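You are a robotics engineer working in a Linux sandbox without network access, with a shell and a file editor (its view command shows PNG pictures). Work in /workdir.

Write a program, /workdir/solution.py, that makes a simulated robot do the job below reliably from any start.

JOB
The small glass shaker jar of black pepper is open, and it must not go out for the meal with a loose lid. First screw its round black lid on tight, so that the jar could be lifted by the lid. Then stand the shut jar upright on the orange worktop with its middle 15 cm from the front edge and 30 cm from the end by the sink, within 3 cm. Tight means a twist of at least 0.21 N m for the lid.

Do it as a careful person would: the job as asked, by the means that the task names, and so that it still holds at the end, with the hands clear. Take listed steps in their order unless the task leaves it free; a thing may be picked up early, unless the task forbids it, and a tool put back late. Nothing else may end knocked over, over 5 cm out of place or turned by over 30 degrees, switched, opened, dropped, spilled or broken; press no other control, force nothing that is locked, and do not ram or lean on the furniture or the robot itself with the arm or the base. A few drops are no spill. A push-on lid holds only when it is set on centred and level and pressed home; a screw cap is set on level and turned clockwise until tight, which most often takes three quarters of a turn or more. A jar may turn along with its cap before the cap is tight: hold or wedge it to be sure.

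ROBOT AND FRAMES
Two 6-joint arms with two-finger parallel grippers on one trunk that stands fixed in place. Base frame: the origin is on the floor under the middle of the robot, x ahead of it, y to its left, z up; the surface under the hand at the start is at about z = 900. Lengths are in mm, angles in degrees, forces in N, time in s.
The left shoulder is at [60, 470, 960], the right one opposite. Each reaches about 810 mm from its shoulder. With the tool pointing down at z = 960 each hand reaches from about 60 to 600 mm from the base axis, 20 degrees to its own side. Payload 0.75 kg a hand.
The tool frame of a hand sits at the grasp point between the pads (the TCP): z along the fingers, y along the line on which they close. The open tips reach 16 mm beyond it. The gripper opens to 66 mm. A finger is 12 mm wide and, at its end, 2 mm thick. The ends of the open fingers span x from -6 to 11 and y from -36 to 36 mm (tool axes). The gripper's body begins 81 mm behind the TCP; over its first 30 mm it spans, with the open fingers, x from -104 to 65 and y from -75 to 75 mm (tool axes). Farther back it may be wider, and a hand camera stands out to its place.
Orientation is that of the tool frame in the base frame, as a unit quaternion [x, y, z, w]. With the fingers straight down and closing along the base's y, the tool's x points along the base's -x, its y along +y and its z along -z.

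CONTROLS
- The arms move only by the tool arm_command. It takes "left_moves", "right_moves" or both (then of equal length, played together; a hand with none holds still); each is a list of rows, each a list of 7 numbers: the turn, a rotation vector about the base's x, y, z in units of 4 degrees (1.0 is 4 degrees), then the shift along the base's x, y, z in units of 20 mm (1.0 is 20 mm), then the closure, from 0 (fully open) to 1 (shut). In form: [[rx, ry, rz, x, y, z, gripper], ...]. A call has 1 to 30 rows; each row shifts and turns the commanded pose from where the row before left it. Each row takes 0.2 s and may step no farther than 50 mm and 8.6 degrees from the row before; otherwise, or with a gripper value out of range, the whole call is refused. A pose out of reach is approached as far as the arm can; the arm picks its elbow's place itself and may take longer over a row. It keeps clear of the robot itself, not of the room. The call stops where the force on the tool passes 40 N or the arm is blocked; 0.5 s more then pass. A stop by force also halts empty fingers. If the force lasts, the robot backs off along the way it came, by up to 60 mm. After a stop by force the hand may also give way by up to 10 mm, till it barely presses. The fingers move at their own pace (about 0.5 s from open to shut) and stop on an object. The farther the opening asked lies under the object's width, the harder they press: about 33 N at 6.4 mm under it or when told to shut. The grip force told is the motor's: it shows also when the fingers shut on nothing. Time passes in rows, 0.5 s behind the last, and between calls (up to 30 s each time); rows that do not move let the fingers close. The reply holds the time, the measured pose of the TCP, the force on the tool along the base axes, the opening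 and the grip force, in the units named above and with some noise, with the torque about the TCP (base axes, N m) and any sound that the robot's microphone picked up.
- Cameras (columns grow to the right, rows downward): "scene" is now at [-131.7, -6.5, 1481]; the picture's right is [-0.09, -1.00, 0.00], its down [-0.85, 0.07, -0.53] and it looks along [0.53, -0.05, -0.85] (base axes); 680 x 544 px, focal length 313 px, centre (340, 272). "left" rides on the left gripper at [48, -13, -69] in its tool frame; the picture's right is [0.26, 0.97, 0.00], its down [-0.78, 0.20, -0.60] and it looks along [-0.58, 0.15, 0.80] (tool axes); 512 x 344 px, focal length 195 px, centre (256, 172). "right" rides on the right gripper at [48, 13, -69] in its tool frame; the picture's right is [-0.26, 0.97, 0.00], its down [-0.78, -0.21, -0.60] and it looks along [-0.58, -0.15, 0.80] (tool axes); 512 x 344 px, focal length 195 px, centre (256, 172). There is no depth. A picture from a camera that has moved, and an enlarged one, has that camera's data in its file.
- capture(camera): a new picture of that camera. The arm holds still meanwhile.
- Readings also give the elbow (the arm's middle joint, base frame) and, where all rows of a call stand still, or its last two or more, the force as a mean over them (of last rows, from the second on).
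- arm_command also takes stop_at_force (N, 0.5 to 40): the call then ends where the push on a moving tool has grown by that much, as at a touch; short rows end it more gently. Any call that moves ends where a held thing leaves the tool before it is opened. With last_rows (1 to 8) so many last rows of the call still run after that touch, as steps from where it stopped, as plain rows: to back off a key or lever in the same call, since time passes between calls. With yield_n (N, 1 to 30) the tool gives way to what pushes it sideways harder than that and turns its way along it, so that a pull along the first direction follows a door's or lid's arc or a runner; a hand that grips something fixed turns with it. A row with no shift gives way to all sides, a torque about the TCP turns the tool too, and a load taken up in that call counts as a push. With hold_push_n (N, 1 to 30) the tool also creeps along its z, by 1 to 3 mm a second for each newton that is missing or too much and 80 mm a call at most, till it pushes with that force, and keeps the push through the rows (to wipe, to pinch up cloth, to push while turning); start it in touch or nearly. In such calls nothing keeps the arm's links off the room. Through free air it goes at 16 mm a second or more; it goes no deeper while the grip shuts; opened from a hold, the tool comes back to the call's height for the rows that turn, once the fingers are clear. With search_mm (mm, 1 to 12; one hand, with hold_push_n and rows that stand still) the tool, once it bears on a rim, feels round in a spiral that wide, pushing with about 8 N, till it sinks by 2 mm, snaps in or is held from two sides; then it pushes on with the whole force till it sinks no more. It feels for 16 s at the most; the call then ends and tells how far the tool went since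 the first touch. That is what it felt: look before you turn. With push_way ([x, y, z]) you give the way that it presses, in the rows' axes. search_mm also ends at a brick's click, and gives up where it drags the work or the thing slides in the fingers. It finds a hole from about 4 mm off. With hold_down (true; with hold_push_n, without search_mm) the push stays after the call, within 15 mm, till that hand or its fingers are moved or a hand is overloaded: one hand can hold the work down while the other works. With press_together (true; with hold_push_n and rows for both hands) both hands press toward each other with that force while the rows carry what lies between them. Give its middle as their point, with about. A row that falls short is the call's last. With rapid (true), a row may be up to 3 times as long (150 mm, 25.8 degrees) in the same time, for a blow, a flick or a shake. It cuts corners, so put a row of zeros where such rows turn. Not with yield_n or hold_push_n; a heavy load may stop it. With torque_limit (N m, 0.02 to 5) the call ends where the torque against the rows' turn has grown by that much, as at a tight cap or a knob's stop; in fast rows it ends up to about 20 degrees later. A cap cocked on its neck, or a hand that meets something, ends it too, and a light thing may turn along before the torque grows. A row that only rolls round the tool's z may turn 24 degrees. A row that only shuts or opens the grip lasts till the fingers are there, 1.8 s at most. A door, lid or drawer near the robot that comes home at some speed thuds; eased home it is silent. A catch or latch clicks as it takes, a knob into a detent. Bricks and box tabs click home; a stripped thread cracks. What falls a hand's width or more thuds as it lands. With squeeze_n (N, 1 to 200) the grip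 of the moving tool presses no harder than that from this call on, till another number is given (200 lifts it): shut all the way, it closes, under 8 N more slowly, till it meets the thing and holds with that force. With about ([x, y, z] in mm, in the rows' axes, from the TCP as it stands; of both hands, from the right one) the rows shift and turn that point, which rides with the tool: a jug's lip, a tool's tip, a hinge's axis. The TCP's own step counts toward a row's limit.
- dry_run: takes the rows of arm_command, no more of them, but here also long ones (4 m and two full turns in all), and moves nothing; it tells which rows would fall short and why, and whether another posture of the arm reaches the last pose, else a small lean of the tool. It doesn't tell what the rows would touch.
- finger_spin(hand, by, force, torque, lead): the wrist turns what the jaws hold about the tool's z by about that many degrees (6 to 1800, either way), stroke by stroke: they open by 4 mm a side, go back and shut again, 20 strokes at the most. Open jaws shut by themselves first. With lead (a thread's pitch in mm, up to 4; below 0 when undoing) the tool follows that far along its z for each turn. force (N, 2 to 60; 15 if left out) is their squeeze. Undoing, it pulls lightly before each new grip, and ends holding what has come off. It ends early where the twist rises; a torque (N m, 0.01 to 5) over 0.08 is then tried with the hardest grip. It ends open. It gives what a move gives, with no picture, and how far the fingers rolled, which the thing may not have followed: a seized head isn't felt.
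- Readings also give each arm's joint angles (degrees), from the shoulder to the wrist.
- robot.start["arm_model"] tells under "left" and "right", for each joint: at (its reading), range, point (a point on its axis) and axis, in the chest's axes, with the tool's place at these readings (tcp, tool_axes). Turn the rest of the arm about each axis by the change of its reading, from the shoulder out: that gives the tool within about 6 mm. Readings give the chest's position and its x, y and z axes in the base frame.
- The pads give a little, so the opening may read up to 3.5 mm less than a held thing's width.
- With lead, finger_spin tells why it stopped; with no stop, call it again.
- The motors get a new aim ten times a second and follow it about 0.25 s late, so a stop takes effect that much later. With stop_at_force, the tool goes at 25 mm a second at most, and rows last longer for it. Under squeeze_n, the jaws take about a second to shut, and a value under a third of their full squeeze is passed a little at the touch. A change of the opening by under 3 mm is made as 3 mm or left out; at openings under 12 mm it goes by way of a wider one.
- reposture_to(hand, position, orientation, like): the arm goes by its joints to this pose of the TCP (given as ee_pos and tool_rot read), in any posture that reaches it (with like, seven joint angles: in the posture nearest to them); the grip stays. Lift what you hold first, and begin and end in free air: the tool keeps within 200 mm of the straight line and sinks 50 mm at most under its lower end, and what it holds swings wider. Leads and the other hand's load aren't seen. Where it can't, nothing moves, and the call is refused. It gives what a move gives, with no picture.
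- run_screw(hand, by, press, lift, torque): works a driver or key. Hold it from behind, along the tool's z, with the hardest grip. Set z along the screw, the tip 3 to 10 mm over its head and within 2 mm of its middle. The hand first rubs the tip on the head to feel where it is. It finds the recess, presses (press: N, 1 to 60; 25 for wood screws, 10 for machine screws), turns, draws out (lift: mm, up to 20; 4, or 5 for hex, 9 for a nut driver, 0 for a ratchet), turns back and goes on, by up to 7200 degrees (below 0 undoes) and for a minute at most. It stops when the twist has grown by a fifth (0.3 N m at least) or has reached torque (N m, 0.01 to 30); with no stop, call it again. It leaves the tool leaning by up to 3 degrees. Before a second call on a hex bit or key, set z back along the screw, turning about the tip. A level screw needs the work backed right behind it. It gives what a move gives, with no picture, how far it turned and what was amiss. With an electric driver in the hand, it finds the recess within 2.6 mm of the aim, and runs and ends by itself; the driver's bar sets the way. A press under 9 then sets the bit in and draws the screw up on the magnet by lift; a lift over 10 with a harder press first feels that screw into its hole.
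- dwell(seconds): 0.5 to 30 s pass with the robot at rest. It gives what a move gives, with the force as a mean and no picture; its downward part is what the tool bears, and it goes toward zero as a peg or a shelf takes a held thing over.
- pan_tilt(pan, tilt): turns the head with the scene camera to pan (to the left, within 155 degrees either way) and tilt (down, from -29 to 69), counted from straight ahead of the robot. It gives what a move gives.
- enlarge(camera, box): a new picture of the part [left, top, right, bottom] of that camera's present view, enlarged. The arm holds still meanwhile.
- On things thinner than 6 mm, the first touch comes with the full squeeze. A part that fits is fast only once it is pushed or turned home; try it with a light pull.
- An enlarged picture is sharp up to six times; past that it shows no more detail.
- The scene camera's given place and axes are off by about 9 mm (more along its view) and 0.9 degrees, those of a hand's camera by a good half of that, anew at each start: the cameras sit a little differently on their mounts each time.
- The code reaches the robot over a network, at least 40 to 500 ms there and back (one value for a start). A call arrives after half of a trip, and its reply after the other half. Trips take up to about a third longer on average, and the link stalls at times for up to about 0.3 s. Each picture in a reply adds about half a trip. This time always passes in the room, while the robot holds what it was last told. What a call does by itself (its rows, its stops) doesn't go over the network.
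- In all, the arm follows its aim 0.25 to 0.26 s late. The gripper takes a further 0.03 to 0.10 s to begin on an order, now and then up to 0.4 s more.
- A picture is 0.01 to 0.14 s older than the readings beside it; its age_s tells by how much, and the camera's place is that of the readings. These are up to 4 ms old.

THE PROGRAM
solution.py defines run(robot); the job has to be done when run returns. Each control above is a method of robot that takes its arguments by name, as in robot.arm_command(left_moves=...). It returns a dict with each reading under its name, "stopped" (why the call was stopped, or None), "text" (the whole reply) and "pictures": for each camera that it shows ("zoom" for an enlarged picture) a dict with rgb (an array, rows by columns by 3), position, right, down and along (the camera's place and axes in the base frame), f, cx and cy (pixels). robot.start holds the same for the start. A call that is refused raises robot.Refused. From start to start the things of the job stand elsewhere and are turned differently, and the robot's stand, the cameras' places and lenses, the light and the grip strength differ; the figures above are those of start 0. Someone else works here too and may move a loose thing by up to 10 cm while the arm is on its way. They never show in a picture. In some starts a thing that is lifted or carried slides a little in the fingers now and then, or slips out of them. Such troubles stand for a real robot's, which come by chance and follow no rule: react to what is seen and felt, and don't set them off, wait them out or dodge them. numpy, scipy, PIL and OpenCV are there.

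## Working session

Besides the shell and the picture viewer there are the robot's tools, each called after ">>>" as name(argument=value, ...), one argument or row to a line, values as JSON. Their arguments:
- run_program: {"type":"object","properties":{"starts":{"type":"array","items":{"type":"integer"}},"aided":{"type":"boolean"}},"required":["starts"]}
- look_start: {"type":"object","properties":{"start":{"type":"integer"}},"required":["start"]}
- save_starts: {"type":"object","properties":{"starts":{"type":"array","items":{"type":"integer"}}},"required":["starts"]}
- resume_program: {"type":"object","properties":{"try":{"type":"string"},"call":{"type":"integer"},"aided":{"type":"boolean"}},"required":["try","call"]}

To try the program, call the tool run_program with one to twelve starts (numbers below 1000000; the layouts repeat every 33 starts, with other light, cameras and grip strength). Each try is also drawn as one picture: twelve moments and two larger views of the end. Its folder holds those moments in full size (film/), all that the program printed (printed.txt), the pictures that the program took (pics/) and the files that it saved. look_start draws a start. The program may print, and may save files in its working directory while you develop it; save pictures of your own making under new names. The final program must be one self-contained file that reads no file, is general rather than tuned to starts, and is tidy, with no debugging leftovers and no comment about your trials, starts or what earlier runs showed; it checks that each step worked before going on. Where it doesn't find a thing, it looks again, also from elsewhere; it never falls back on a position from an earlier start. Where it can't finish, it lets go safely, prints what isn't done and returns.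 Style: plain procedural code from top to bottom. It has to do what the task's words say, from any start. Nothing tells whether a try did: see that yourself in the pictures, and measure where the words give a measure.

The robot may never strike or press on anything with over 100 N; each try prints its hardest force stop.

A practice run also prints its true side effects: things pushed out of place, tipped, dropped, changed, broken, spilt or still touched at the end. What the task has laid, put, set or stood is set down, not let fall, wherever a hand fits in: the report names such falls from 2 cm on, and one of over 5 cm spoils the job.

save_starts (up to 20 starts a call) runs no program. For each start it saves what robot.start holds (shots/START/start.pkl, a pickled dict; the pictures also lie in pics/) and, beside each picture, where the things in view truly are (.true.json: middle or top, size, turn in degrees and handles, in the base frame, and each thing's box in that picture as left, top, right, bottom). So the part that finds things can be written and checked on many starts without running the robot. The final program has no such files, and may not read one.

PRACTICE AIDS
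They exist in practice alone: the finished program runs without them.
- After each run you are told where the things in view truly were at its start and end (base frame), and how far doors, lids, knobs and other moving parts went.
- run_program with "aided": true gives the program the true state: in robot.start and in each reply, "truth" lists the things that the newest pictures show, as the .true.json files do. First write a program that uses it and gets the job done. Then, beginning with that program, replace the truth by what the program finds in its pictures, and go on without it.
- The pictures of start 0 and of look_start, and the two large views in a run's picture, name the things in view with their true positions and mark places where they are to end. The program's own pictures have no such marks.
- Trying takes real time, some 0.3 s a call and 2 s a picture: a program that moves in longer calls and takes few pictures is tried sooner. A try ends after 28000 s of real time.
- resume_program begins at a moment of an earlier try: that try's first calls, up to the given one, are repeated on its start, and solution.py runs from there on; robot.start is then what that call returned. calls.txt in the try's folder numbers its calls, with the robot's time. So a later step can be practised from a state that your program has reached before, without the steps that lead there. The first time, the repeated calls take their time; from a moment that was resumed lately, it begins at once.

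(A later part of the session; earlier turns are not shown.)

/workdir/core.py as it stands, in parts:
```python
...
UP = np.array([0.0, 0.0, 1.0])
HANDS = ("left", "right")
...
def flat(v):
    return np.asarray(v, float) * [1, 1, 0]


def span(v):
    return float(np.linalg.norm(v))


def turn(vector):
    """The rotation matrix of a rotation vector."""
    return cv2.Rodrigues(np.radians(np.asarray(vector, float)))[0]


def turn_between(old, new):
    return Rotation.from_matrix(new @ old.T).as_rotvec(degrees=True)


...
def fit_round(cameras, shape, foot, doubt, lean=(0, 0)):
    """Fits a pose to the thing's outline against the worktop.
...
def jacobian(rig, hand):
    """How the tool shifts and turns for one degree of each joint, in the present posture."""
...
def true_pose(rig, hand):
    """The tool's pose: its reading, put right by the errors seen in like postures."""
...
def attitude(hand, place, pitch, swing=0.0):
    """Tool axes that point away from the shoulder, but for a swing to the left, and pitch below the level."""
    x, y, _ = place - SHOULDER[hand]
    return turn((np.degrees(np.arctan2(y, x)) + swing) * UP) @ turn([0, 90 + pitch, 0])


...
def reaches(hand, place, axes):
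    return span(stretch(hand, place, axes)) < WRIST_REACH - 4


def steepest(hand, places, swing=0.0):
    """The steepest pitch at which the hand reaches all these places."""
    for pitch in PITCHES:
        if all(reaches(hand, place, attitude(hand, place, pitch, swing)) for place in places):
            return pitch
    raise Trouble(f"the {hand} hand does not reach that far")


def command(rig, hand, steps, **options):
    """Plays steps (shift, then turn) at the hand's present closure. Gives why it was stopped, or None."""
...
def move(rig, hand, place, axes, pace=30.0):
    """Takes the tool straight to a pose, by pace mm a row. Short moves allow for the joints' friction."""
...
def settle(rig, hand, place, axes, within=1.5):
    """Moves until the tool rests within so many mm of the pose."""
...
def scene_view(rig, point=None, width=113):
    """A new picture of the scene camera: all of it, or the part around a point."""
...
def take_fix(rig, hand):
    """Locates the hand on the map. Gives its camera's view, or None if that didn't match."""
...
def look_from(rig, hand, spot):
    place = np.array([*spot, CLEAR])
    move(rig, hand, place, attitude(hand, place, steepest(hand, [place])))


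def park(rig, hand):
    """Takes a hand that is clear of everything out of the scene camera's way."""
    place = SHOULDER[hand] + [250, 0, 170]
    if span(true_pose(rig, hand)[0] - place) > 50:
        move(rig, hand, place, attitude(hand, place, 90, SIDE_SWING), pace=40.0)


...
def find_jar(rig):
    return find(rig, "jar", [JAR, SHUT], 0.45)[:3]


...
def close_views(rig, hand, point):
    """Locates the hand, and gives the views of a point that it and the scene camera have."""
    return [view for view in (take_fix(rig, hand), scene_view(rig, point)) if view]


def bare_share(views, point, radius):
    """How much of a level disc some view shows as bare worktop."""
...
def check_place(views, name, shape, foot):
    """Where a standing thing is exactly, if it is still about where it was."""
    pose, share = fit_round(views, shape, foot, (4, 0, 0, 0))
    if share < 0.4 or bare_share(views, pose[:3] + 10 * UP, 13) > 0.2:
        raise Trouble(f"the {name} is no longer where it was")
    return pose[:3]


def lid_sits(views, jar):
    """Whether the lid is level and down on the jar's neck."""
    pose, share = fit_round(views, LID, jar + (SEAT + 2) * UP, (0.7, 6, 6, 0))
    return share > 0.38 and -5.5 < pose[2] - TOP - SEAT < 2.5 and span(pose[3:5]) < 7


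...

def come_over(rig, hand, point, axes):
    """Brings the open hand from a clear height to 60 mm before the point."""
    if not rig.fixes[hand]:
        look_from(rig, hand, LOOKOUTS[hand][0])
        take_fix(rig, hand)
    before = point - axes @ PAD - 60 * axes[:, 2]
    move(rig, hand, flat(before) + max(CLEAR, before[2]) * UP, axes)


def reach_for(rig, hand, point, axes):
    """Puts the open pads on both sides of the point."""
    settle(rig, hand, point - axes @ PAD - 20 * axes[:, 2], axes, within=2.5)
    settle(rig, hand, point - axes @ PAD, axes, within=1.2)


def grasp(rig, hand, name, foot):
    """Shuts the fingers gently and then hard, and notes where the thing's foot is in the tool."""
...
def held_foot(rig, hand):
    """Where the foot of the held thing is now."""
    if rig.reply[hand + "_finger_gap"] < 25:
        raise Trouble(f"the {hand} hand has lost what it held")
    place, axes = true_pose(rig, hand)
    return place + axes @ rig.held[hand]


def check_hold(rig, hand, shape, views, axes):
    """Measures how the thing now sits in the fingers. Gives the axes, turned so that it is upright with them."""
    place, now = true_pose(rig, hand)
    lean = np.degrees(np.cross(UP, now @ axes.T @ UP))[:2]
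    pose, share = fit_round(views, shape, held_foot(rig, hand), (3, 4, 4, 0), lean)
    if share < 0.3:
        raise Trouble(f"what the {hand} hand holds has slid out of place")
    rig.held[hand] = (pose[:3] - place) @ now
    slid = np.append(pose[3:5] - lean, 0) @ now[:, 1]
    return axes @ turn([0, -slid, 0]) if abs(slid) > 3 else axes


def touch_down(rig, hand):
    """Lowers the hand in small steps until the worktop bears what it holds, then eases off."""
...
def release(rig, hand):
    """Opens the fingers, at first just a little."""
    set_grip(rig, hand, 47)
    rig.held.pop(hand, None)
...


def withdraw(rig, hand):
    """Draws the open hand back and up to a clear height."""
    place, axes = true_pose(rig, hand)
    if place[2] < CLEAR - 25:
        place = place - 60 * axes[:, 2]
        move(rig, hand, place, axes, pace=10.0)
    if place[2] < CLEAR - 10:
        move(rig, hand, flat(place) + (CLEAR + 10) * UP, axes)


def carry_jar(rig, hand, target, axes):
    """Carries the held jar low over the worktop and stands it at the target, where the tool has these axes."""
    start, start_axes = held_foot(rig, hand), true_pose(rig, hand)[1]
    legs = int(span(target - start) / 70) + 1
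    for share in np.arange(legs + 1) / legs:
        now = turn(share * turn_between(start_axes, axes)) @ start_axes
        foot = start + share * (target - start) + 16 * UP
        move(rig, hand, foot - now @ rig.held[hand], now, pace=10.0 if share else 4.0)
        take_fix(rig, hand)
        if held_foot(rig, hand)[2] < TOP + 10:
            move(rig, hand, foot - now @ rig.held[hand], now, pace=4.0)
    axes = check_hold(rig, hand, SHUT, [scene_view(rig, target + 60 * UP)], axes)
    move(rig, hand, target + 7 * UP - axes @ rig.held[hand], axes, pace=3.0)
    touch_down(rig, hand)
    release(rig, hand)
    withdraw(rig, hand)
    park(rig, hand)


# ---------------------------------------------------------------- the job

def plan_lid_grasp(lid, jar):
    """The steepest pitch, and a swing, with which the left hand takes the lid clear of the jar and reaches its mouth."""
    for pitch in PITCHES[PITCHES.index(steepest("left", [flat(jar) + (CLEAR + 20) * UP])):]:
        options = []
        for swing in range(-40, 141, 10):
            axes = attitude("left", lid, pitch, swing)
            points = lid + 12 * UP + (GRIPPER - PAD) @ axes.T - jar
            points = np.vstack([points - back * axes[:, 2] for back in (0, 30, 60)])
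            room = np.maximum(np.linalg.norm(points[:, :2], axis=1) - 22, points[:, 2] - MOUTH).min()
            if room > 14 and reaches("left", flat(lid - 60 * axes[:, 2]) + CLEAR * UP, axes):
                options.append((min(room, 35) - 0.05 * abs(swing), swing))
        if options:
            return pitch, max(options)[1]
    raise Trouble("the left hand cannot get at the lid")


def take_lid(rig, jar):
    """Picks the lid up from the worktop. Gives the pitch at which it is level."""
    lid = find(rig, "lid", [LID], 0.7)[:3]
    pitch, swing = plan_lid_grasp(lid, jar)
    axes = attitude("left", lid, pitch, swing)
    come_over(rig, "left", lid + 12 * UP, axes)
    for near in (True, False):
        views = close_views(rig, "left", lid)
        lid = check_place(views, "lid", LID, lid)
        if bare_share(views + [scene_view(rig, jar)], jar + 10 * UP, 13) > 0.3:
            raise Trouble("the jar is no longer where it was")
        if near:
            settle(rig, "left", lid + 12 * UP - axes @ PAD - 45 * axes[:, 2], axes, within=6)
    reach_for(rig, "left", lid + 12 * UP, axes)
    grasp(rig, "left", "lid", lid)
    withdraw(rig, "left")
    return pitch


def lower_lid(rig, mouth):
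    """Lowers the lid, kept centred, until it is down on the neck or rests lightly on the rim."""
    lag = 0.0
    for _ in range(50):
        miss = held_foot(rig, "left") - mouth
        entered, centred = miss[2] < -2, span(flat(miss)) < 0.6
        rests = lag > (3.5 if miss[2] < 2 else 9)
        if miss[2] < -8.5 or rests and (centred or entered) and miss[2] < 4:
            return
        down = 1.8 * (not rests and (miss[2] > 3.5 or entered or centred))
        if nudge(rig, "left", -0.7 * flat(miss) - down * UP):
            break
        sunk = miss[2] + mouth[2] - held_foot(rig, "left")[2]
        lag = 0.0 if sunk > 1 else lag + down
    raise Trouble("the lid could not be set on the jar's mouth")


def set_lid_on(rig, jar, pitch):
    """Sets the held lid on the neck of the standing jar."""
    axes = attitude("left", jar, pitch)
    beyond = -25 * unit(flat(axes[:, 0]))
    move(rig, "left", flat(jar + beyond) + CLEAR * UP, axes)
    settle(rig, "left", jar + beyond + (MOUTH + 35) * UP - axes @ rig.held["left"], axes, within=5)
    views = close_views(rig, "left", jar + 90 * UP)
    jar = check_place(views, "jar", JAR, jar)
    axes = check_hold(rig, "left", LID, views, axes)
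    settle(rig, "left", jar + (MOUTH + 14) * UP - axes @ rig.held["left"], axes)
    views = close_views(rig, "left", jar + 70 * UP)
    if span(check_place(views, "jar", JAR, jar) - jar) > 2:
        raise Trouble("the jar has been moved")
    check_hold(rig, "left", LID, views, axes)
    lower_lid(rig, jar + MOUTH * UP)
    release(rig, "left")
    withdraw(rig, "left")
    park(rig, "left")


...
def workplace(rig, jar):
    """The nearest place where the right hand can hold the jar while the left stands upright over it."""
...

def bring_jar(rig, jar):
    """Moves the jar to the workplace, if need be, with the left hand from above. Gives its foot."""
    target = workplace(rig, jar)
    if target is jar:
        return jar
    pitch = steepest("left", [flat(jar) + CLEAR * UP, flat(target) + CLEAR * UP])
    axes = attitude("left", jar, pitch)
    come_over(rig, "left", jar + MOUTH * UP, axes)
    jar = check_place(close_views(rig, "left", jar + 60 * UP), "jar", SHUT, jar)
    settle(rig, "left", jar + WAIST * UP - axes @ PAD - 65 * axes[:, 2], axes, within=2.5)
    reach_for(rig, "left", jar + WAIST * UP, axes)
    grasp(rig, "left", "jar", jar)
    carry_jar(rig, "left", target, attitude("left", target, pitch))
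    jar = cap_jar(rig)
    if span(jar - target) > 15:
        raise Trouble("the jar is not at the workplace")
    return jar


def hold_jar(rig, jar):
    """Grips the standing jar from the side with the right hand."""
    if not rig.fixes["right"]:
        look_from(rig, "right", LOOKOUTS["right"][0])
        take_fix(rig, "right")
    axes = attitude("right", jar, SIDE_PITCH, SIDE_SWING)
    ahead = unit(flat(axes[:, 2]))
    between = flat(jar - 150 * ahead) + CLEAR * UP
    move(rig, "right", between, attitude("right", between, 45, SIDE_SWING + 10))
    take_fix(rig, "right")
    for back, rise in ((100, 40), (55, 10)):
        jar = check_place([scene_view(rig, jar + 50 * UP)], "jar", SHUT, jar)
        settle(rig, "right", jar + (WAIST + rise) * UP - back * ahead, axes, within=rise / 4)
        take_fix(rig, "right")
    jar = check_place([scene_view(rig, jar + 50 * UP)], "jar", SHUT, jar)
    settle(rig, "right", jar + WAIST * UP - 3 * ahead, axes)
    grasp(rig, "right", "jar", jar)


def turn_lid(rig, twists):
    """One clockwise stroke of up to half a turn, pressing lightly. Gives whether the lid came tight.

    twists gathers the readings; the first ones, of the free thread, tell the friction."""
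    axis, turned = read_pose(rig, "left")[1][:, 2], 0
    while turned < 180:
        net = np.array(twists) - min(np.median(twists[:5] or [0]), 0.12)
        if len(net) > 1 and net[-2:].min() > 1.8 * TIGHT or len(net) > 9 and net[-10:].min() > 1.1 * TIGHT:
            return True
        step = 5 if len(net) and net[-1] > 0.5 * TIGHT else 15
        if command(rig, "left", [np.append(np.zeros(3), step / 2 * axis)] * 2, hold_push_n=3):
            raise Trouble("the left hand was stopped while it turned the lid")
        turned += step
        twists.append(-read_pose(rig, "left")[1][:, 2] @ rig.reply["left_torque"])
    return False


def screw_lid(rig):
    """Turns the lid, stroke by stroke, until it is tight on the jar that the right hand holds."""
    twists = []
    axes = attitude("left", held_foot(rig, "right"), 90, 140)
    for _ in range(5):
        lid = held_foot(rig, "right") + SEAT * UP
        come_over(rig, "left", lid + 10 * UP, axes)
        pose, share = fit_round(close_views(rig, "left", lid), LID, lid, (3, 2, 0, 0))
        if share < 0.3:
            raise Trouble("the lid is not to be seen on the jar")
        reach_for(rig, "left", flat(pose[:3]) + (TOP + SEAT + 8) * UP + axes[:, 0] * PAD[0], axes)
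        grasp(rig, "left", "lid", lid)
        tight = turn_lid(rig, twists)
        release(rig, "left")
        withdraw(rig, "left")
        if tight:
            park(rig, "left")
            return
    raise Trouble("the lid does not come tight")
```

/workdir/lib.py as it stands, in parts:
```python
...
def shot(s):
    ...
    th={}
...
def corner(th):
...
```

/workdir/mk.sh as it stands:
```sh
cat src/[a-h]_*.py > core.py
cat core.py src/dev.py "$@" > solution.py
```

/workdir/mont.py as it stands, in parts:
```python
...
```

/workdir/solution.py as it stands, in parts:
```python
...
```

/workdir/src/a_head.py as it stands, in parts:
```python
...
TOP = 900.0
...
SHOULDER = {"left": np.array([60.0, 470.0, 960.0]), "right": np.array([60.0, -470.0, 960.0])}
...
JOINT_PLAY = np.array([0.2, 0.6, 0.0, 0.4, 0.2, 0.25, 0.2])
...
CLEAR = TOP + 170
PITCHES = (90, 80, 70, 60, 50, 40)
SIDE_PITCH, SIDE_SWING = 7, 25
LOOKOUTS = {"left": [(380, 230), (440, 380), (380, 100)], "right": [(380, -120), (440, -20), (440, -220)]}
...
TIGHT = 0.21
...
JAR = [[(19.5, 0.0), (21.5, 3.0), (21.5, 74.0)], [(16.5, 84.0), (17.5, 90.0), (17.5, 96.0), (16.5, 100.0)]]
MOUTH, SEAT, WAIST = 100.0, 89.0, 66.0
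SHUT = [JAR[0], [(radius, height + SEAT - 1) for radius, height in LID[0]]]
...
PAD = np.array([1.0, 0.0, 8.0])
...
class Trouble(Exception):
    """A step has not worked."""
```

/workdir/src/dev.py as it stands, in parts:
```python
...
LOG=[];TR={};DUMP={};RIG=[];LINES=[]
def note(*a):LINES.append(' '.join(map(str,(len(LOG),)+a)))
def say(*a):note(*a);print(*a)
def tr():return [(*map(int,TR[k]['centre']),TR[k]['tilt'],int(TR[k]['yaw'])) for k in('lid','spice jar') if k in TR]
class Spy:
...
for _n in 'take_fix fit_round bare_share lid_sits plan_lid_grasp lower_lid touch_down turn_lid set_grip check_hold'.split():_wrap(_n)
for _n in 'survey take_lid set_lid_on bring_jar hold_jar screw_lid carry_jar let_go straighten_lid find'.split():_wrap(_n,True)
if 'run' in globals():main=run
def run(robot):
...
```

```bash
cd /workdir && sh mk.sh && cat > t15.py <<'E'
from lib import *
import core
from core import *
core.PITCHES=(90,80,70,60,50,40,30,20)
def st(h,pl):
    try:return steepest(h,pl)
    except Trouble:return 0
for s in range(33):
    _,th=shot(s);c=np.append(corner(th),900.)
    rig=SimpleNamespace(corner=c,ways=np.eye(3)[:2]);goal=c+[150,300,0]
    jar=flat(th['spice jar']['centre'])+900*UP;w=workplace(rig,jar)
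    hi=lambda p,z=170:p+z*UP
    print(s,jar[:2],w[:2],goal[:2],'bring',[st(h,[hi(jar),hi(w)]) for h in HANDS],'goal',[st(h,[hi(w),hi(goal)]) for h in HANDS],[st(h,[hi(w,75),hi(goal,75)]) for h in HANDS],int(span(w-goal)))
E
python3 t15.py
```

```text
0 [427. 232.] [390. 180.] [450.   0.] bring [90, 0] goal [60, 20] [70, 40] 189
1 [406.  64.] [410. 150.] [ 500. -100.] bring [80, 30] goal [30, 30] [40, 40] 265
2 [308. 125.] [308. 125.] [400.   0.] bring [90, 50] goal [70, 50] [80, 60] 155
3 [314. 250.] [310. 210.] [400.   0.] bring [90, 0] goal [70, 30] [80, 40] 228
4 [292. 125.] [292. 125.] [400. -50.] bring [90, 50] goal [60, 50] [70, 60] 205
5 [342. 355.] [320. 210.] [400.  50.] bring [90, 0] goal [80, 30] [90, 40] 178
6 [303. 328.] [310. 210.] [400.   0.] bring [90, 0] goal [70, 30] [80, 40] 228
7 [361. 245.] [360. 190.] [450.   0.] bring [90, 0] goal [60, 30] [70, 40] 210
8 [373.  87.] [373.  87.] [400.   0.] bring [90, 50] goal [70, 50] [80, 60] 91
9 [471. 139.] [420. 160.] [ 450. -150.] bring [80, 20] goal [20, 30] [30, 40] 311
10 [327. 288.] [320. 210.] [400.   0.] bring [90, 0] goal [70, 30] [80, 40] 224
11 [390. 279.] [350. 200.] [400.   0.] bring [90, 0] goal [70, 20] [80, 30] 206
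12 [425. 175.] [425. 175.] [ 450. -150.] bring [90, 20] goal [20, 20] [30, 30] 325
13 [404. 139.] [404. 139.] [450.   0.] bring [90, 30] goal [60, 30] [70, 40] 146
14 [514. 109.] [420. 160.] [ 500. -100.] bring [70, 20] goal [30, 30] [40, 40] 272
15 [462. 160.] [420. 160.] [450. -50.] bring [80, 20] goal [50, 30] [60, 40] 212
16 [320. 113.] [320. 113.] [ 400. -200.] bring [90, 50] goal [20, 50] [30, 60] 323
17 [432. 350.] [370. 190.] [450.  50.] bring [90, 0] goal [70, 20] [80, 40] 161
18 [390. 286.] [350. 200.] [400.   0.] bring [90, 0] goal [70, 20] [80, 30] 206
19 [364. 298.] [360. 190.] [450.   0.] bring [90, 0] goal [60, 30] [70, 40] 210
20 [416. 153.] [416. 153.] [ 500. -100.] bring [90, 30] goal [30, 30] [40, 40] 266
21 [349. 158.] [349. 158.] [400.   0.] bring [90, 40] goal [70, 40] [80, 50] 166
22 [353. 222.] [350. 200.] [400.   0.] bring [90, 20] goal [70, 20] [80, 30] 206
23 [348. 238.] [340. 200.] [400.   0.] bring [90, 0] goal [70, 30] [80, 40] 208
24 [502. 113.] [420. 160.] [ 500. -100.] bring [70, 20] goal [30, 30] [40, 40] 272
25 [325. 143.] [325. 143.] [400.   0.] bring [90, 40] goal [70, 40] [80, 50] 161
26 [405.  72.] [370. 110.] [400. -50.] bring [80, 50] goal [60, 50] [70, 60] 162
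27 [376. 227.] [370. 190.] [400. -50.] bring [90, 0] goal [60, 20] [70, 40] 241
28 [351. 157.] [351. 157.] [450. -50.] bring [90, 40] goal [50, 40] [60, 50] 229
29 [400. 232.] [370. 190.] [400.   0.] bring [90, 0] goal [70, 20] [80, 40] 192
30 [357.  71.] [350.  90.] [ 400. -200.] bring [90, 50] goal [20, 50] [30, 60] 294
31 [469. 282.] [410. 170.] [450.  50.] bring [90, 0] goal [70, 20] [80, 40] 126
32 [291. 286.] [310. 210.] [400. -50.] bring [90, 0] goal [60, 30] [70, 40] 275
```

```bash
cd /workdir && cp -r src src_old1 && python3 - <<'E'
import re
def sub(f,a,b):
    s=open(f).read();assert s.count(a)==1,(f,a,s.count(a));open(f,'w').write(s.replace(a,b))
def fn(f,name,new):
    s=open(f).read();m=re.search(r'^def %s\(.*?(?=^\n\n(def|# -)|\Z)'%name,s,re.S|re.M);assert m,name
    open(f,'w').write(s[:m.start()]+new.lstrip('\n')+s[m.end():])
open('ed.py','w').write('''import re
def sub(f,a,b):
    f='src/'+f;s=open(f).read();assert s.count(a)==1,(f,a,s.count(a));open(f,'w').write(s.replace(a,b))
def fn(f,name,new):
    f='src/'+f;s=open(f).read();m=re.search(r'^def %s\\(.*?(?=^\\n\\n(def|# -)|^\\n*\\Z)'%name,s,re.S|re.M);assert m,name
    open(f,'w').write(s[:m.start()]+new.lstrip('\\n')+s[m.end()+(0 if new else 2):])
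''')
from ed import *
sub('a_head.py','PITCHES = (90, 80, 70, 60, 50, 40)','PITCHES = (90, 80, 70, 60, 50, 40, 30, 22)')
sub('a_head.py','MOUTH, SEAT, WAIST = 100.0, 89.0, 66.0','MOUTH, SEAT, CHEST, WAIST = 100.0, 89.0, 66.0, 48.0')
fn('e_arm.py','steepest','''
def before(place, axes):
    """The place at a clear height from which the tool comes to this pose."""
    place = place - 60 * axes[:, 2]
    return flat(place) + max(place[2], CLEAR) * UP


def gets_to(hand, place, axes):
    return reaches(hand, place, axes) and reaches(hand, before(place, axes), axes)


def steepest(hand, places):
    """The steepest pitch at which the hand gets to all these places, or 0."""
    return next((pitch for pitch in PITCHES if all(gets_to(hand, place, attitude(hand, place, pitch)) for place in places)), 0)
''')
fn('e_arm.py','nudge','''
def fine_turns(rig, hand, shift):
    """The turns of waist, shoulder and wrist that shift the tool; each has a way of its own, and the tool leans a little."""
    turns = np.zeros(7)
    turns[[0, 1, 5]] = np.linalg.solve(jacobian(rig, hand)[:3, [0, 1, 5]], shift)
    return turns


def nudge(rig, hand, shift):
    """A fine shift of a tool that points down."""
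    needed = fine_turns(rig, hand, shift)
    needed[1] *= abs(shift[2]) > 0
    drive = np.where(abs(needed) > 0.04, np.sign(needed), rig.drive[hand])
    needed += 0.6 * JOINT_PLAY * (drive - rig.drive[hand])
    rig.drive[hand] = drive
    return command(rig, hand, [jacobian(rig, hand) @ needed])
''')
F='f_steps.py'
fn(F,'come_over','''
def come_before(rig, hand, place, axes):
    """Brings the open hand, at a clear height, before a pose."""
    if not rig.fixes[hand]:
        look_from(rig, hand, LOOKOUTS[hand][0])
        take_fix(rig, hand)
    move(rig, hand, before(place, axes), axes)
''')
fn(F,'reach_for','''
def reach_for(rig, hand, place, axes, run_up=20.0):
    """Takes the open hand to a pose, the last part of the way along its fingers."""
    settle(rig, hand, place - run_up * axes[:, 2], axes, within=2.5)
    settle(rig, hand, place, axes, within=1.2)
''')
fn(F,'check_hold','''
def check_hold(rig, hand, shape, views, axes):
    """Measures how the thing now sits in the fingers. Gives the axes, turned so that it is upright with them."""
    place, now = true_pose(rig, hand)
    lean = np.degrees(np.cross(UP, now @ axes.T @ UP))[:2]
    fits = [fit_round(views, shape, held_foot(rig, hand) - sunk * UP, (3, 4, 4, 0), lean) for sunk in (0, 9, 18)]
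    pose, share = max(fits, key=lambda fit: fit[1] + 0.08 * (fit is fits[0]))
    if share < 0.3:
        raise Trouble(f"what the {hand} hand holds has slid out of place")
    rig.held[hand] = (pose[:3] - place) @ now
    slid = np.append(pose[3:5] - lean, 0) @ now[:, 1]
    return axes @ turn([0, -slid, 0]) if abs(slid) > 3 else axes
''')
fn(F,'carry_jar','''
def carry_jar(rig, hand, target, axes):
    """Carries the held jar low over the worktop toward the target, as long as the fingers have enough of it."""
    start, start_axes = held_foot(rig, hand), true_pose(rig, hand)[1]
    legs = int(span(target - start) / 80) + 1
    for share in np.arange(legs + 1) / legs:
        now = turn(share * turn_between(start_axes, axes)) @ start_axes
        foot = start + share * (target - start) + 15 * UP
        move(rig, hand, foot - now @ rig.held[hand], now, pace=10.0 if share else 4.0)
        check_hold(rig, hand, SHUT, close_views(rig, hand, foot + 50 * UP), now)
        if span(rig.held[hand]) > CHEST + 2:
            return
        if held_foot(rig, hand)[2] < TOP + 8:
            move(rig, hand, foot - now @ rig.held[hand], now, pace=4.0)


def move_jar(rig, jar, target):
    """Stands the capped jar at the target, with the hand that gets at it best."""
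    pitch, hand = max((steepest(hand, [jar + 80 * UP, target + 80 * UP]), hand) for hand in HANDS)
    if not pitch:
        raise Trouble("neither hand can take the jar there")
    axes = attitude(hand, jar, pitch)
    come_before(rig, hand, jar + WAIST * UP, axes)
    jar = check_place(close_views(rig, hand, jar + 60 * UP), "jar", SHUT, jar)
    settle(rig, hand, jar + WAIST * UP - 90 * axes[:, 2], axes, within=4)
    jar = check_place(close_views(rig, hand, jar + 60 * UP), "jar", SHUT, jar)
    reach_for(rig, hand, jar + WAIST * UP, axes, run_up=75)
    grasp(rig, hand, "jar", jar)
    carry_jar(rig, hand, target, attitude(hand, target, pitch))
    touch_down(rig, hand)
    leave(rig, hand)
''')
fn(F,'withdraw','''
def withdraw(rig, hand):
    """Draws the hand back and up to a clear height."""
    place, axes = true_pose(rig, hand)
    if place[2] < CLEAR - 25:
        place = place - 60 * axes[:, 2]
        move(rig, hand, place, axes, pace=10.0)
    if place[2] < CLEAR - 10:
        move(rig, hand, flat(place) + (CLEAR + 10) * UP, axes)


def leave(rig, hand):
    release(rig, hand)
    withdraw(rig, hand)
    park(rig, hand)
''')
sub(F,'''    for pitch in PITCHES[PITCHES.index(steepest("left", [flat(jar) + (CLEAR + 20) * UP])):]:
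''','''    for pitch in range(steepest("left", [flat(jar) + (CLEAR + 20) * UP]), 39, -10):
''')
sub(F,'reaches("left", flat(lid - 60 * axes[:, 2]) + CLEAR * UP, axes)','gets_to("left", lid + 12 * UP, axes)')
sub(F,'come_over(rig, "left", lid + 12 * UP, axes)','come_before(rig, "left", lid + 12 * UP - axes @ PAD, axes)')
sub(F,'reach_for(rig, "left", lid + 12 * UP, axes)','reach_for(rig, "left", lid + 12 * UP - axes @ PAD, axes)')
fn(F,'lower_lid','''
def lower_lid(rig, mouth):
    """Lowers the lid, kept centred, until the neck guides it or it rests lightly on the rim."""
    lag = 0.0
    for _ in range(50):
        miss = held_foot(rig, "left") - mouth
        centred = span(flat(miss)) < 0.6
        rests = lag > (3.5 if miss[2] < 2 else 9)
        if miss[2] < -2.5 or rests and centred and miss[2] < 4:
            return
        down = 1.8 * (not rests and (centred or not -1.5 < miss[2] < 3.5))
        if nudge(rig, "left", -0.7 * flat(miss) - down * UP):
            break
        sunk = miss[2] + mouth[2] - held_foot(rig, "left")[2]
        lag = 0.0 if sunk > 1 else lag + down
    raise Trouble("the lid could not be set on the jar's mouth")
''')
sub(F,'''    settle(rig, "left", jar + (MOUTH + 14) * UP - axes @ rig.held["left"], axes)
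''','''    leaning = turn(jacobian(rig, "left")[3:] @ fine_turns(rig, "left", 14 * UP)) @ axes
    settle(rig, "left", jar + (MOUTH + 14) * UP - leaning @ rig.held["left"], leaning)
''')
sub(F,'''    lower_lid(rig, jar + MOUTH * UP)
    release(rig, "left")
    withdraw(rig, "left")
    park(rig, "left")
''','''    lower_lid(rig, jar + MOUTH * UP)
    leave(rig, "left")
''')
fn(F,'cap_jar','')
fn(F,'bring_jar','')
sub(F,'jar + (WAIST + rise)','jar + (CHEST + rise)')
sub(F,'jar + WAIST * UP - 3 * ahead','jar + CHEST * UP - 3 * ahead')
sub(F,'come_over(rig, "left", lid + 10 * UP, axes)','come_before(rig, "left", lid + 18 * UP, axes)')
sub(F,'flat(pose[:3]) + (TOP + SEAT + 8) * UP + axes[:, 0] * PAD[0], axes)','flat(pose[:3]) + (TOP + SEAT + 16) * UP, axes)')
sub(F,'net[-2:].min() > 1.8 * TIGHT','net[-2:].min() > 1.6 * TIGHT')
open('src/g_run.py','w').write('''

def lay_lid_aside(rig):
    """Sets the held lid down on the nearest bare part of the worktop."""
    withdraw(rig, "left")
    foot, axes = held_foot(rig, "left"), true_pose(rig, "left")[1]
    views = [view for view in (take_fix(rig, "left"), scene_view(rig)) if view]
    places = [place for place in front_places(rig, 30) if gets_to("left", place, axes)]
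    place = min(places, key=lambda place: span(place - foot) - 3000 * min(bare_share(views, place, r) for r in (35, 90)))
    move(rig, "left", flat(place) + foot[2] * UP - axes @ rig.held["left"], axes)
    settle(rig, "left", place + 10 * UP - axes @ rig.held["left"], axes, within=4)


def let_go(rig):
    """Sets down what the hands carry, and takes them clear."""
    for hand in HANDS:
        try:
            if hand in rig.held and rig.reply[hand + "_finger_gap"] > 25:
                if held_foot(rig, hand)[2] > TOP + MOUTH - 3:
                    lay_lid_aside(rig)
                if TOP + 2 < held_foot(rig, hand)[2] < TOP + CHEST:
                    touch_down(rig, hand)
        except (Trouble, rig.robot.Refused) as trouble:
            print(f"Setting down has not worked: {trouble}")
        try:
            leave(rig, hand)
        except (Trouble, rig.robot.Refused) as trouble:
            print(f"The {hand} hand is not clear: {trouble}")


def next_step(rig):
    """Looks how things stand and does what comes next. Gives whether the job is done."""
    if rig.goal is None:
        survey(rig)
    jar = find_jar(rig)
    if not lid_sits([scene_view(rig, jar + 60 * UP)], jar):
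        rig.tight = False
        set_lid_on(rig, jar, take_lid(rig, jar))
    elif not rig.tight and elbow_room(rig, jar) < 0:
        move_jar(rig, jar, min(front_places(rig, 10), key=lambda place: span(place - jar) + 20 * max(18 - elbow_room(rig, place), 0)))
    elif not rig.tight:
        hold_jar(rig, jar)
        screw_lid(rig)
        leave(rig, "right")
    elif span(jar - rig.goal) > 10:
        move_jar(rig, jar, rig.goal)
    else:
        return True
    return False


def run(robot):
    rig = SimpleNamespace(robot=robot, reply=robot.start, goal=None, tight=False, mount={}, held={},
                          fixes={hand: [] for hand in HANDS}, closure=dict.fromkeys(HANDS, 0.0),
                          drive={hand: np.zeros(7) for hand in HANDS})
    for _ in range(16):
        try:
            if next_step(rig):
                print("Done: the lid is tight and the jar stands at its place.")
                return
        except (Trouble, robot.Refused) as trouble:
            print(f"Letting go and looking again: {trouble}")
            let_go(rig)
    print("Not done: " + ("" if rig.tight else "the lid is not screwed tight, and ") + "the jar has not been stood at its place.")
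''')
fn(F,'workplace','''
def front_places(rig, spacing):
    """A grid of places on the front part of the worktop."""
    return [rig.corner + (back, along) @ rig.ways for back in range(50, 171, spacing) for along in range(200, 900, spacing)]


def elbow_room(rig, place):
    """How far a place lies within the part of the worktop where the left hand can stand upright over the right."""
    back = (place - rig.corner) @ rig.ways[0]
    return min(497 - span(flat(place - SHOULDER["left"])), 748 - span(flat(place - SHOULDER["right"])), back - 35, 180 - back)
''')
sub(F,'''        tight = turn_lid(rig, twists)
''','''        rig.tight = turn_lid(rig, twists)
''')
sub(F,'        if tight:\n','        if rig.tight:\n')
sub('dev.py','bring_jar hold_jar','move_jar lay_lid_aside hold_jar')
sub('dev.py',"if 'run' in globals():main=run","""_print=print
def print(*a):note(*a);_print(len(LOG),*a)
def say(*a):print(*a)
_sv=survey
def survey(rig):
    _sv(rig);RIG.append(rig);note('GOAL',rig.goal,rig.ways[0]*57.3)
if 'run' in globals():main=run""")
E
sh mk.sh && python3 -c "import solution" && python3 -m pyflakes core.py 2>/dev/null; sed -n 1,400p src/f_steps.py | grep -n "^def \|^# "
```

```text
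1:def look_from(rig, hand, spot):
6:def park(rig, hand):
13:def calibrate(rig, hand):
30:def find(rig, name, shapes, least, size_doubt=0.0):
53:def find_jar(rig):
57:def survey(rig):
76:def close_views(rig, hand, point):
81:def bare_share(views, point, radius):
92:def check_place(views, name, shape, foot):
100:def lid_sits(views, jar):
106:# ---------------------------------------------------------------- handling
108:def come_before(rig, hand, place, axes):
116:def reach_for(rig, hand, place, axes, run_up=20.0):
122:def grasp(rig, hand, name, foot):
131:def held_foot(rig, hand):
139:def check_hold(rig, hand, shape, views, axes):
152:def touch_down(rig, hand):
166:def release(rig, hand):
173:def withdraw(rig, hand):
183:def leave(rig, hand):
189:def carry_jar(rig, hand, target, axes):
204:def move_jar(rig, jar, target):
221:# ---------------------------------------------------------------- the job
223:def plan_lid_grasp(lid, jar):
239:def take_lid(rig, jar):
258:def lower_lid(rig, mouth):
275:def set_lid_on(rig, jar, pitch):
294:def front_places(rig, spacing):
299:def elbow_room(rig, place):
305:def hold_jar(rig, jar):
324:def turn_lid(rig, twists):
341:def screw_lid(rig):
```

>>> run_program(
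  starts=[0,21,30,9],
  aided=true,
)

```text
start 0: the program ran to its end; ended at 291 s after 262 calls; force stops 0; side effects: none; picture: runs/025_start0/film.png
truly, at the start (base frame, mm): spice jar middle [427.0, 232.0, 950.0], turned 19.0 degrees; right end of the worktop top [710.0, 30.0, 900.0], turned -90.0 degrees; lid middle [414.0, 50.0, 909.0], turned -90.0 degrees; top right unit drawer middle [543.0, -50.0, 780.0], slid to 0.0 (shut 0.0, open 475.0); fork middle [670.0, -35.0, 911.0], turned -2.0 degrees
truly, at the end (base frame, mm): spice jar middle [455.0, 8.0, 950.0], turned 0.0 degrees; right end of the worktop top [710.0, 30.0, 900.0], turned -90.0 degrees; olive bowl middle [640.0, 560.0, 920.0], turned -90.0 degrees; steel cup middle [659.0, 491.0, 916.0], turned -90.0 degrees; anchovy dish middle [629.0, 665.0, 911.0], turned -90.0 degrees; anchovy fillet middle [629.0, 659.0, 912.0], turned -93.0 degrees
truly, parts that move: top right unit drawer slides from 0 (shut) to 475 (open) mm: 0 at the start, 0 to 0 on the way, 0 at the end; second right unit drawer slides from 0 (shut) to 475 (open) mm: 0 at the start, 0 to 0 on the way, 0 at the end
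262 Done: the lid is tight and the jar stands at its place.

start 21: the program ran to its end; ended at 272 s after 205 calls; force stops 0; side effects: none; picture: runs/025_start21/film.png
truly, at the start (base frame, mm): spice jar middle [349.0, 158.0, 950.0], turned 63.0 degrees; right end of the worktop top [660.0, 30.0, 900.0], turned -90.0 degrees; lid middle [297.0, 50.0, 909.0], turned -90.0 degrees; top right unit drawer middle [493.0, -50.0, 780.0], slid to 0.0 (shut 0.0, open 475.0); fork middle [620.0, -35.0, 911.0], turned -2.0 degrees; spoon middle [620.0, -85.0, 909.0], turned 3.0 degrees; steel cup middle [609.0, 491.0, 916.0], turned -90.0 degrees; mixing bowl middle [660.0, 120.0, 950.0], turned -90.0 degrees; wooden spoon middle [665.0, 305.0, 908.0], turned 10.0 degrees; olive bowl middle [590.0, 560.0, 920.0], turned -90.0 degrees
truly, at the end (base frame, mm): spice jar middle [403.0, 6.0, 950.0], turned 52.0 degrees; right end of the worktop top [660.0, 30.0, 900.0], turned -90.0 degrees; olive middle [589.0, 579.0, 926.0], turned -11.0 degrees; olive bowl middle [590.0, 560.0, 920.0], turned -90.0 degrees; steel cup middle [609.0, 491.0, 916.0], turned -90.0 degrees; olive middle [611.0, 558.0, 926.0], turned -92.0 degrees; anchovy dish middle [579.0, 665.0, 911.0], turned -90.0 degrees; anchovy fillet middle [579.0, 659.0, 912.0], turned -93.0 degrees; mint bowl middle [663.0, 537.0, 920.0], turned -90.0 degrees; mayonnaise bowl middle [644.0, 615.0, 923.0], turned -90.0 degrees; garlic dish middle [650.0, 660.0, 956.0], turned -90.0 degrees; gherkin bowl middle [585.0, 743.0, 920.0], turned -90.0 degrees
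truly, parts that move: top right unit drawer slides from 0 (shut) to 475 (open) mm: 0 at the start, 0 to 0 on the way, 0 at the end; second right unit drawer slides from 0 (shut) to 475 (open) mm: 0 at the start, 0 to 0 on the way, 0 at the end
205 Done: the lid is tight and the jar stands at its place.

start 30: the program ran to its end; ended at 447 s after 463 calls; force stops 0; side effects: none; picture: runs/025_start30/film.png
truly, at the start (base frame, mm): spice jar middle [357.0, 71.0, 950.0], turned -38.0 degrees; right end of the worktop top [660.0, -170.0, 900.0], turned -90.0 degrees; lid middle [330.0, -112.0, 909.0], turned -90.0 degrees; top right unit drawer middle [493.0, -250.0, 780.0], slid to 0.0 (shut 0.0, open 475.0); fork middle [620.0, -235.0, 911.0], turned -2.0 degrees; spoon middle [620.0, -285.0, 909.0], turned 3.0 degrees; mixing bowl middle [660.0, -80.0, 950.0], turned -90.0 degrees; steel cup middle [609.0, 291.0, 916.0], turned -90.0 degrees; wooden spoon middle [665.0, 105.0, 908.0], turned 10.0 degrees
truly, at the end (base frame, mm): spice jar middle [357.0, 71.0, 950.0], turned -38.0 degrees; right end of the worktop top [660.0, -170.0, 900.0], turned -90.0 degrees; anchovy dish middle [579.0, 465.0, 911.0], turned -90.0 degrees; anchovy fillet middle [579.0, 459.0, 912.0], turned -93.0 degrees; gherkin bowl middle [585.0, 543.0, 920.0], turned -90.0 degrees; olive middle [589.0, 378.0, 926.0], turned -11.0 degrees; olive bowl middle [590.0, 360.0, 920.0], turned -90.0 degrees; lid middle [365.0, 186.0, 909.0], turned -80.0 degrees; olive middle [611.0, 358.0, 926.0], turned -93.0 degrees; garlic dish middle [650.0, 459.0, 956.0], turned -90.0 degrees; chilli sauce dish middle [642.0, 544.0, 957.0], turned -90.0 degrees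; mayonnaise bowl middle [644.0, 415.0, 923.0], turned -90.0 degrees; onion bowl middle [651.0, 503.0, 923.0], turned -90.0 degrees; steel cup middle [609.0, 291.0, 916.0], turned -90.0 degrees; celery bowl middle [646.0, 593.0, 923.0], turned -90.0 degrees; mint bowl middle [663.0, 337.0, 920.0], turned -90.0 degrees
truly, parts that move: top right unit drawer slides from 0 (shut) to 475 (open) mm: 0 at the start, 0 to 0 on the way, 0 at the end; second right unit drawer slides from 0 (shut) to 475 (open) mm: 0 at the start, 0 to 0 on the way, 0 at the end; right middle cupboard door turns from 0 (shut) to 108 (open) degrees: 0 at the start, 0 to 0 on the way, 0 at the end
107 Letting go and looking again: the lid could not be set on the jar's mouth
146 Letting go and looking again: the jar is no longer where it was
169 Letting go and looking again: the jar is no longer where it was
191 Letting go and looking again: the jar is no longer where it was
213 Letting go and looking again: the jar is no longer where it was
235 Letting go and looking again: the jar is no longer where it was
257 Letting go and looking again: the jar is no longer where it was
279 Letting go and looking again: the jar is no longer where it was
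301 Letting go and looking again: the jar is no longer where it was
323 Letting go and looking again: the jar is no longer where it was
346 Letting go and looking again: the jar is no longer where it was
368 Letting go and looking again: the jar is no longer where it was
390 Letting go and looking again: the jar is no longer where it was
412 Letting go and looking again: the jar is no longer where it was
434 Letting go and looking again: the jar is no longer where it was
456 Letting go and looking again: the jar is no longer where it was
463 Not done: the lid is not screwed tight, and the jar has not been stood at its place.

start 9: the program ran to its end; ended at 1003 s after 954 calls; force stops 0; side effects: none; picture: runs/025_start9/film.png
truly, at the start (base frame, mm): spice jar middle [471.0, 139.0, 950.0], turned 70.0 degrees; right end of the worktop top [710.0, -120.0, 900.0], turned -90.0 degrees; lid middle [380.0, 32.0, 909.0], turned -90.0 degrees; kitchen scale tare button middle [614.0, 885.0, 919.0], slid to -0.0 (shut 0.0, open 2.0); gherkin piece middle [634.0, 613.0, 931.0], turned 54.0 degrees; gherkin piece middle [629.0, 591.0, 929.0], turned -108.0 degrees; gherkin piece middle [647.0, 612.0, 930.0], turned 23.0 degrees; gherkin bowl middle [635.0, 593.0, 920.0], turned -90.0 degrees; teaspoon middle [640.0, 805.0, 907.0], turned -2.0 degrees; gherkin piece middle [645.0, 581.0, 926.0], turned -119.0 degrees; gherkin piece middle [654.0, 582.0, 932.0], turned -114.0 degrees; top right unit drawer middle [543.0, -200.0, 780.0], slid to 0.0 (shut 0.0, open 475.0); anchovy dish middle [629.0, 515.0, 911.0], turned -90.0 degrees; chilli sauce dish middle [692.0, 594.0, 957.0], turned -90.0 degrees; anchovy fillet middle [629.0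, 509.0, 912.0], turned -93.0 degrees; celery bowl middle [696.0, 643.0, 923.0], turned -90.0 degrees
truly, at the end (base frame, mm): spice jar middle [471.0, 139.0, 950.0], turned 70.0 degrees; right end of the worktop top [710.0, -120.0, 900.0], turned -90.0 degrees; lid middle [413.0, 207.0, 909.0], turned -97.0 degrees; anchovy dish middle [629.0, 515.0, 911.0], turned -90.0 degrees; olive bowl middle [640.0, 410.0, 920.0], turned -90.0 degrees; gherkin bowl middle [635.0, 593.0, 920.0], turned -90.0 degrees; garlic dish middle [700.0, 510.0, 956.0], turned -90.0 degrees; chilli sauce dish middle [692.0, 594.0, 957.0], turned -90.0 degrees; steel cup middle [659.0, 341.0, 916.0], turned -90.0 degrees; mayonnaise bowl middle [694.0, 465.0, 923.0], turned -90.0 degrees
truly, parts that move: kitchen scale tare button slides from 0 (shut) to 2 (open) mm: -0 at the start, -0 to -0 on the way, -0 at the end; top right unit drawer slides from 0 (shut) to 475 (open) mm: 0 at the start, 0 to 0 on the way, 0 at the end; second right unit drawer slides from 0 (shut) to 475 (open) mm: 0 at the start, 0 to 0 on the way, 0 at the end; right middle cupboard door turns from 0 (shut) to 108 (open) degrees: 0 at the start, 0 to 0 on the way, 0 at the end
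62 Letting go and looking again: the jar is no longer where it was
116 Letting go and looking again: the jar is no longer where it was
173 Letting go and looking again: the jar is no longer where it was
229 Letting go and looking again: the jar is no longer where it was
285 Letting go and looking again: the jar is no longer where it was
345 Letting go and looking again: the jar is no longer where it was
403 Letting go and looking again: the jar is no longer where it was
461 Letting go and looking again: the jar is no longer where it was
517 Letting go and looking again: the jar is no longer where it was
574 Letting go and looking again: the jar is no longer where it was
631 Letting go and looking again: the jar is no longer where it was
693 Letting go and looking again: the jar is no longer where it was
752 Letting go and looking again: the jar is no longer where it was
808 Letting go and looking again: the jar is no longer where it was
869 Letting go and looking again: the jar is no longer where it was
930 Letting go and looking again: the jar is no longer where it was
954 Not done: the lid is not screwed tight, and the jar has not been stood at its place.
```

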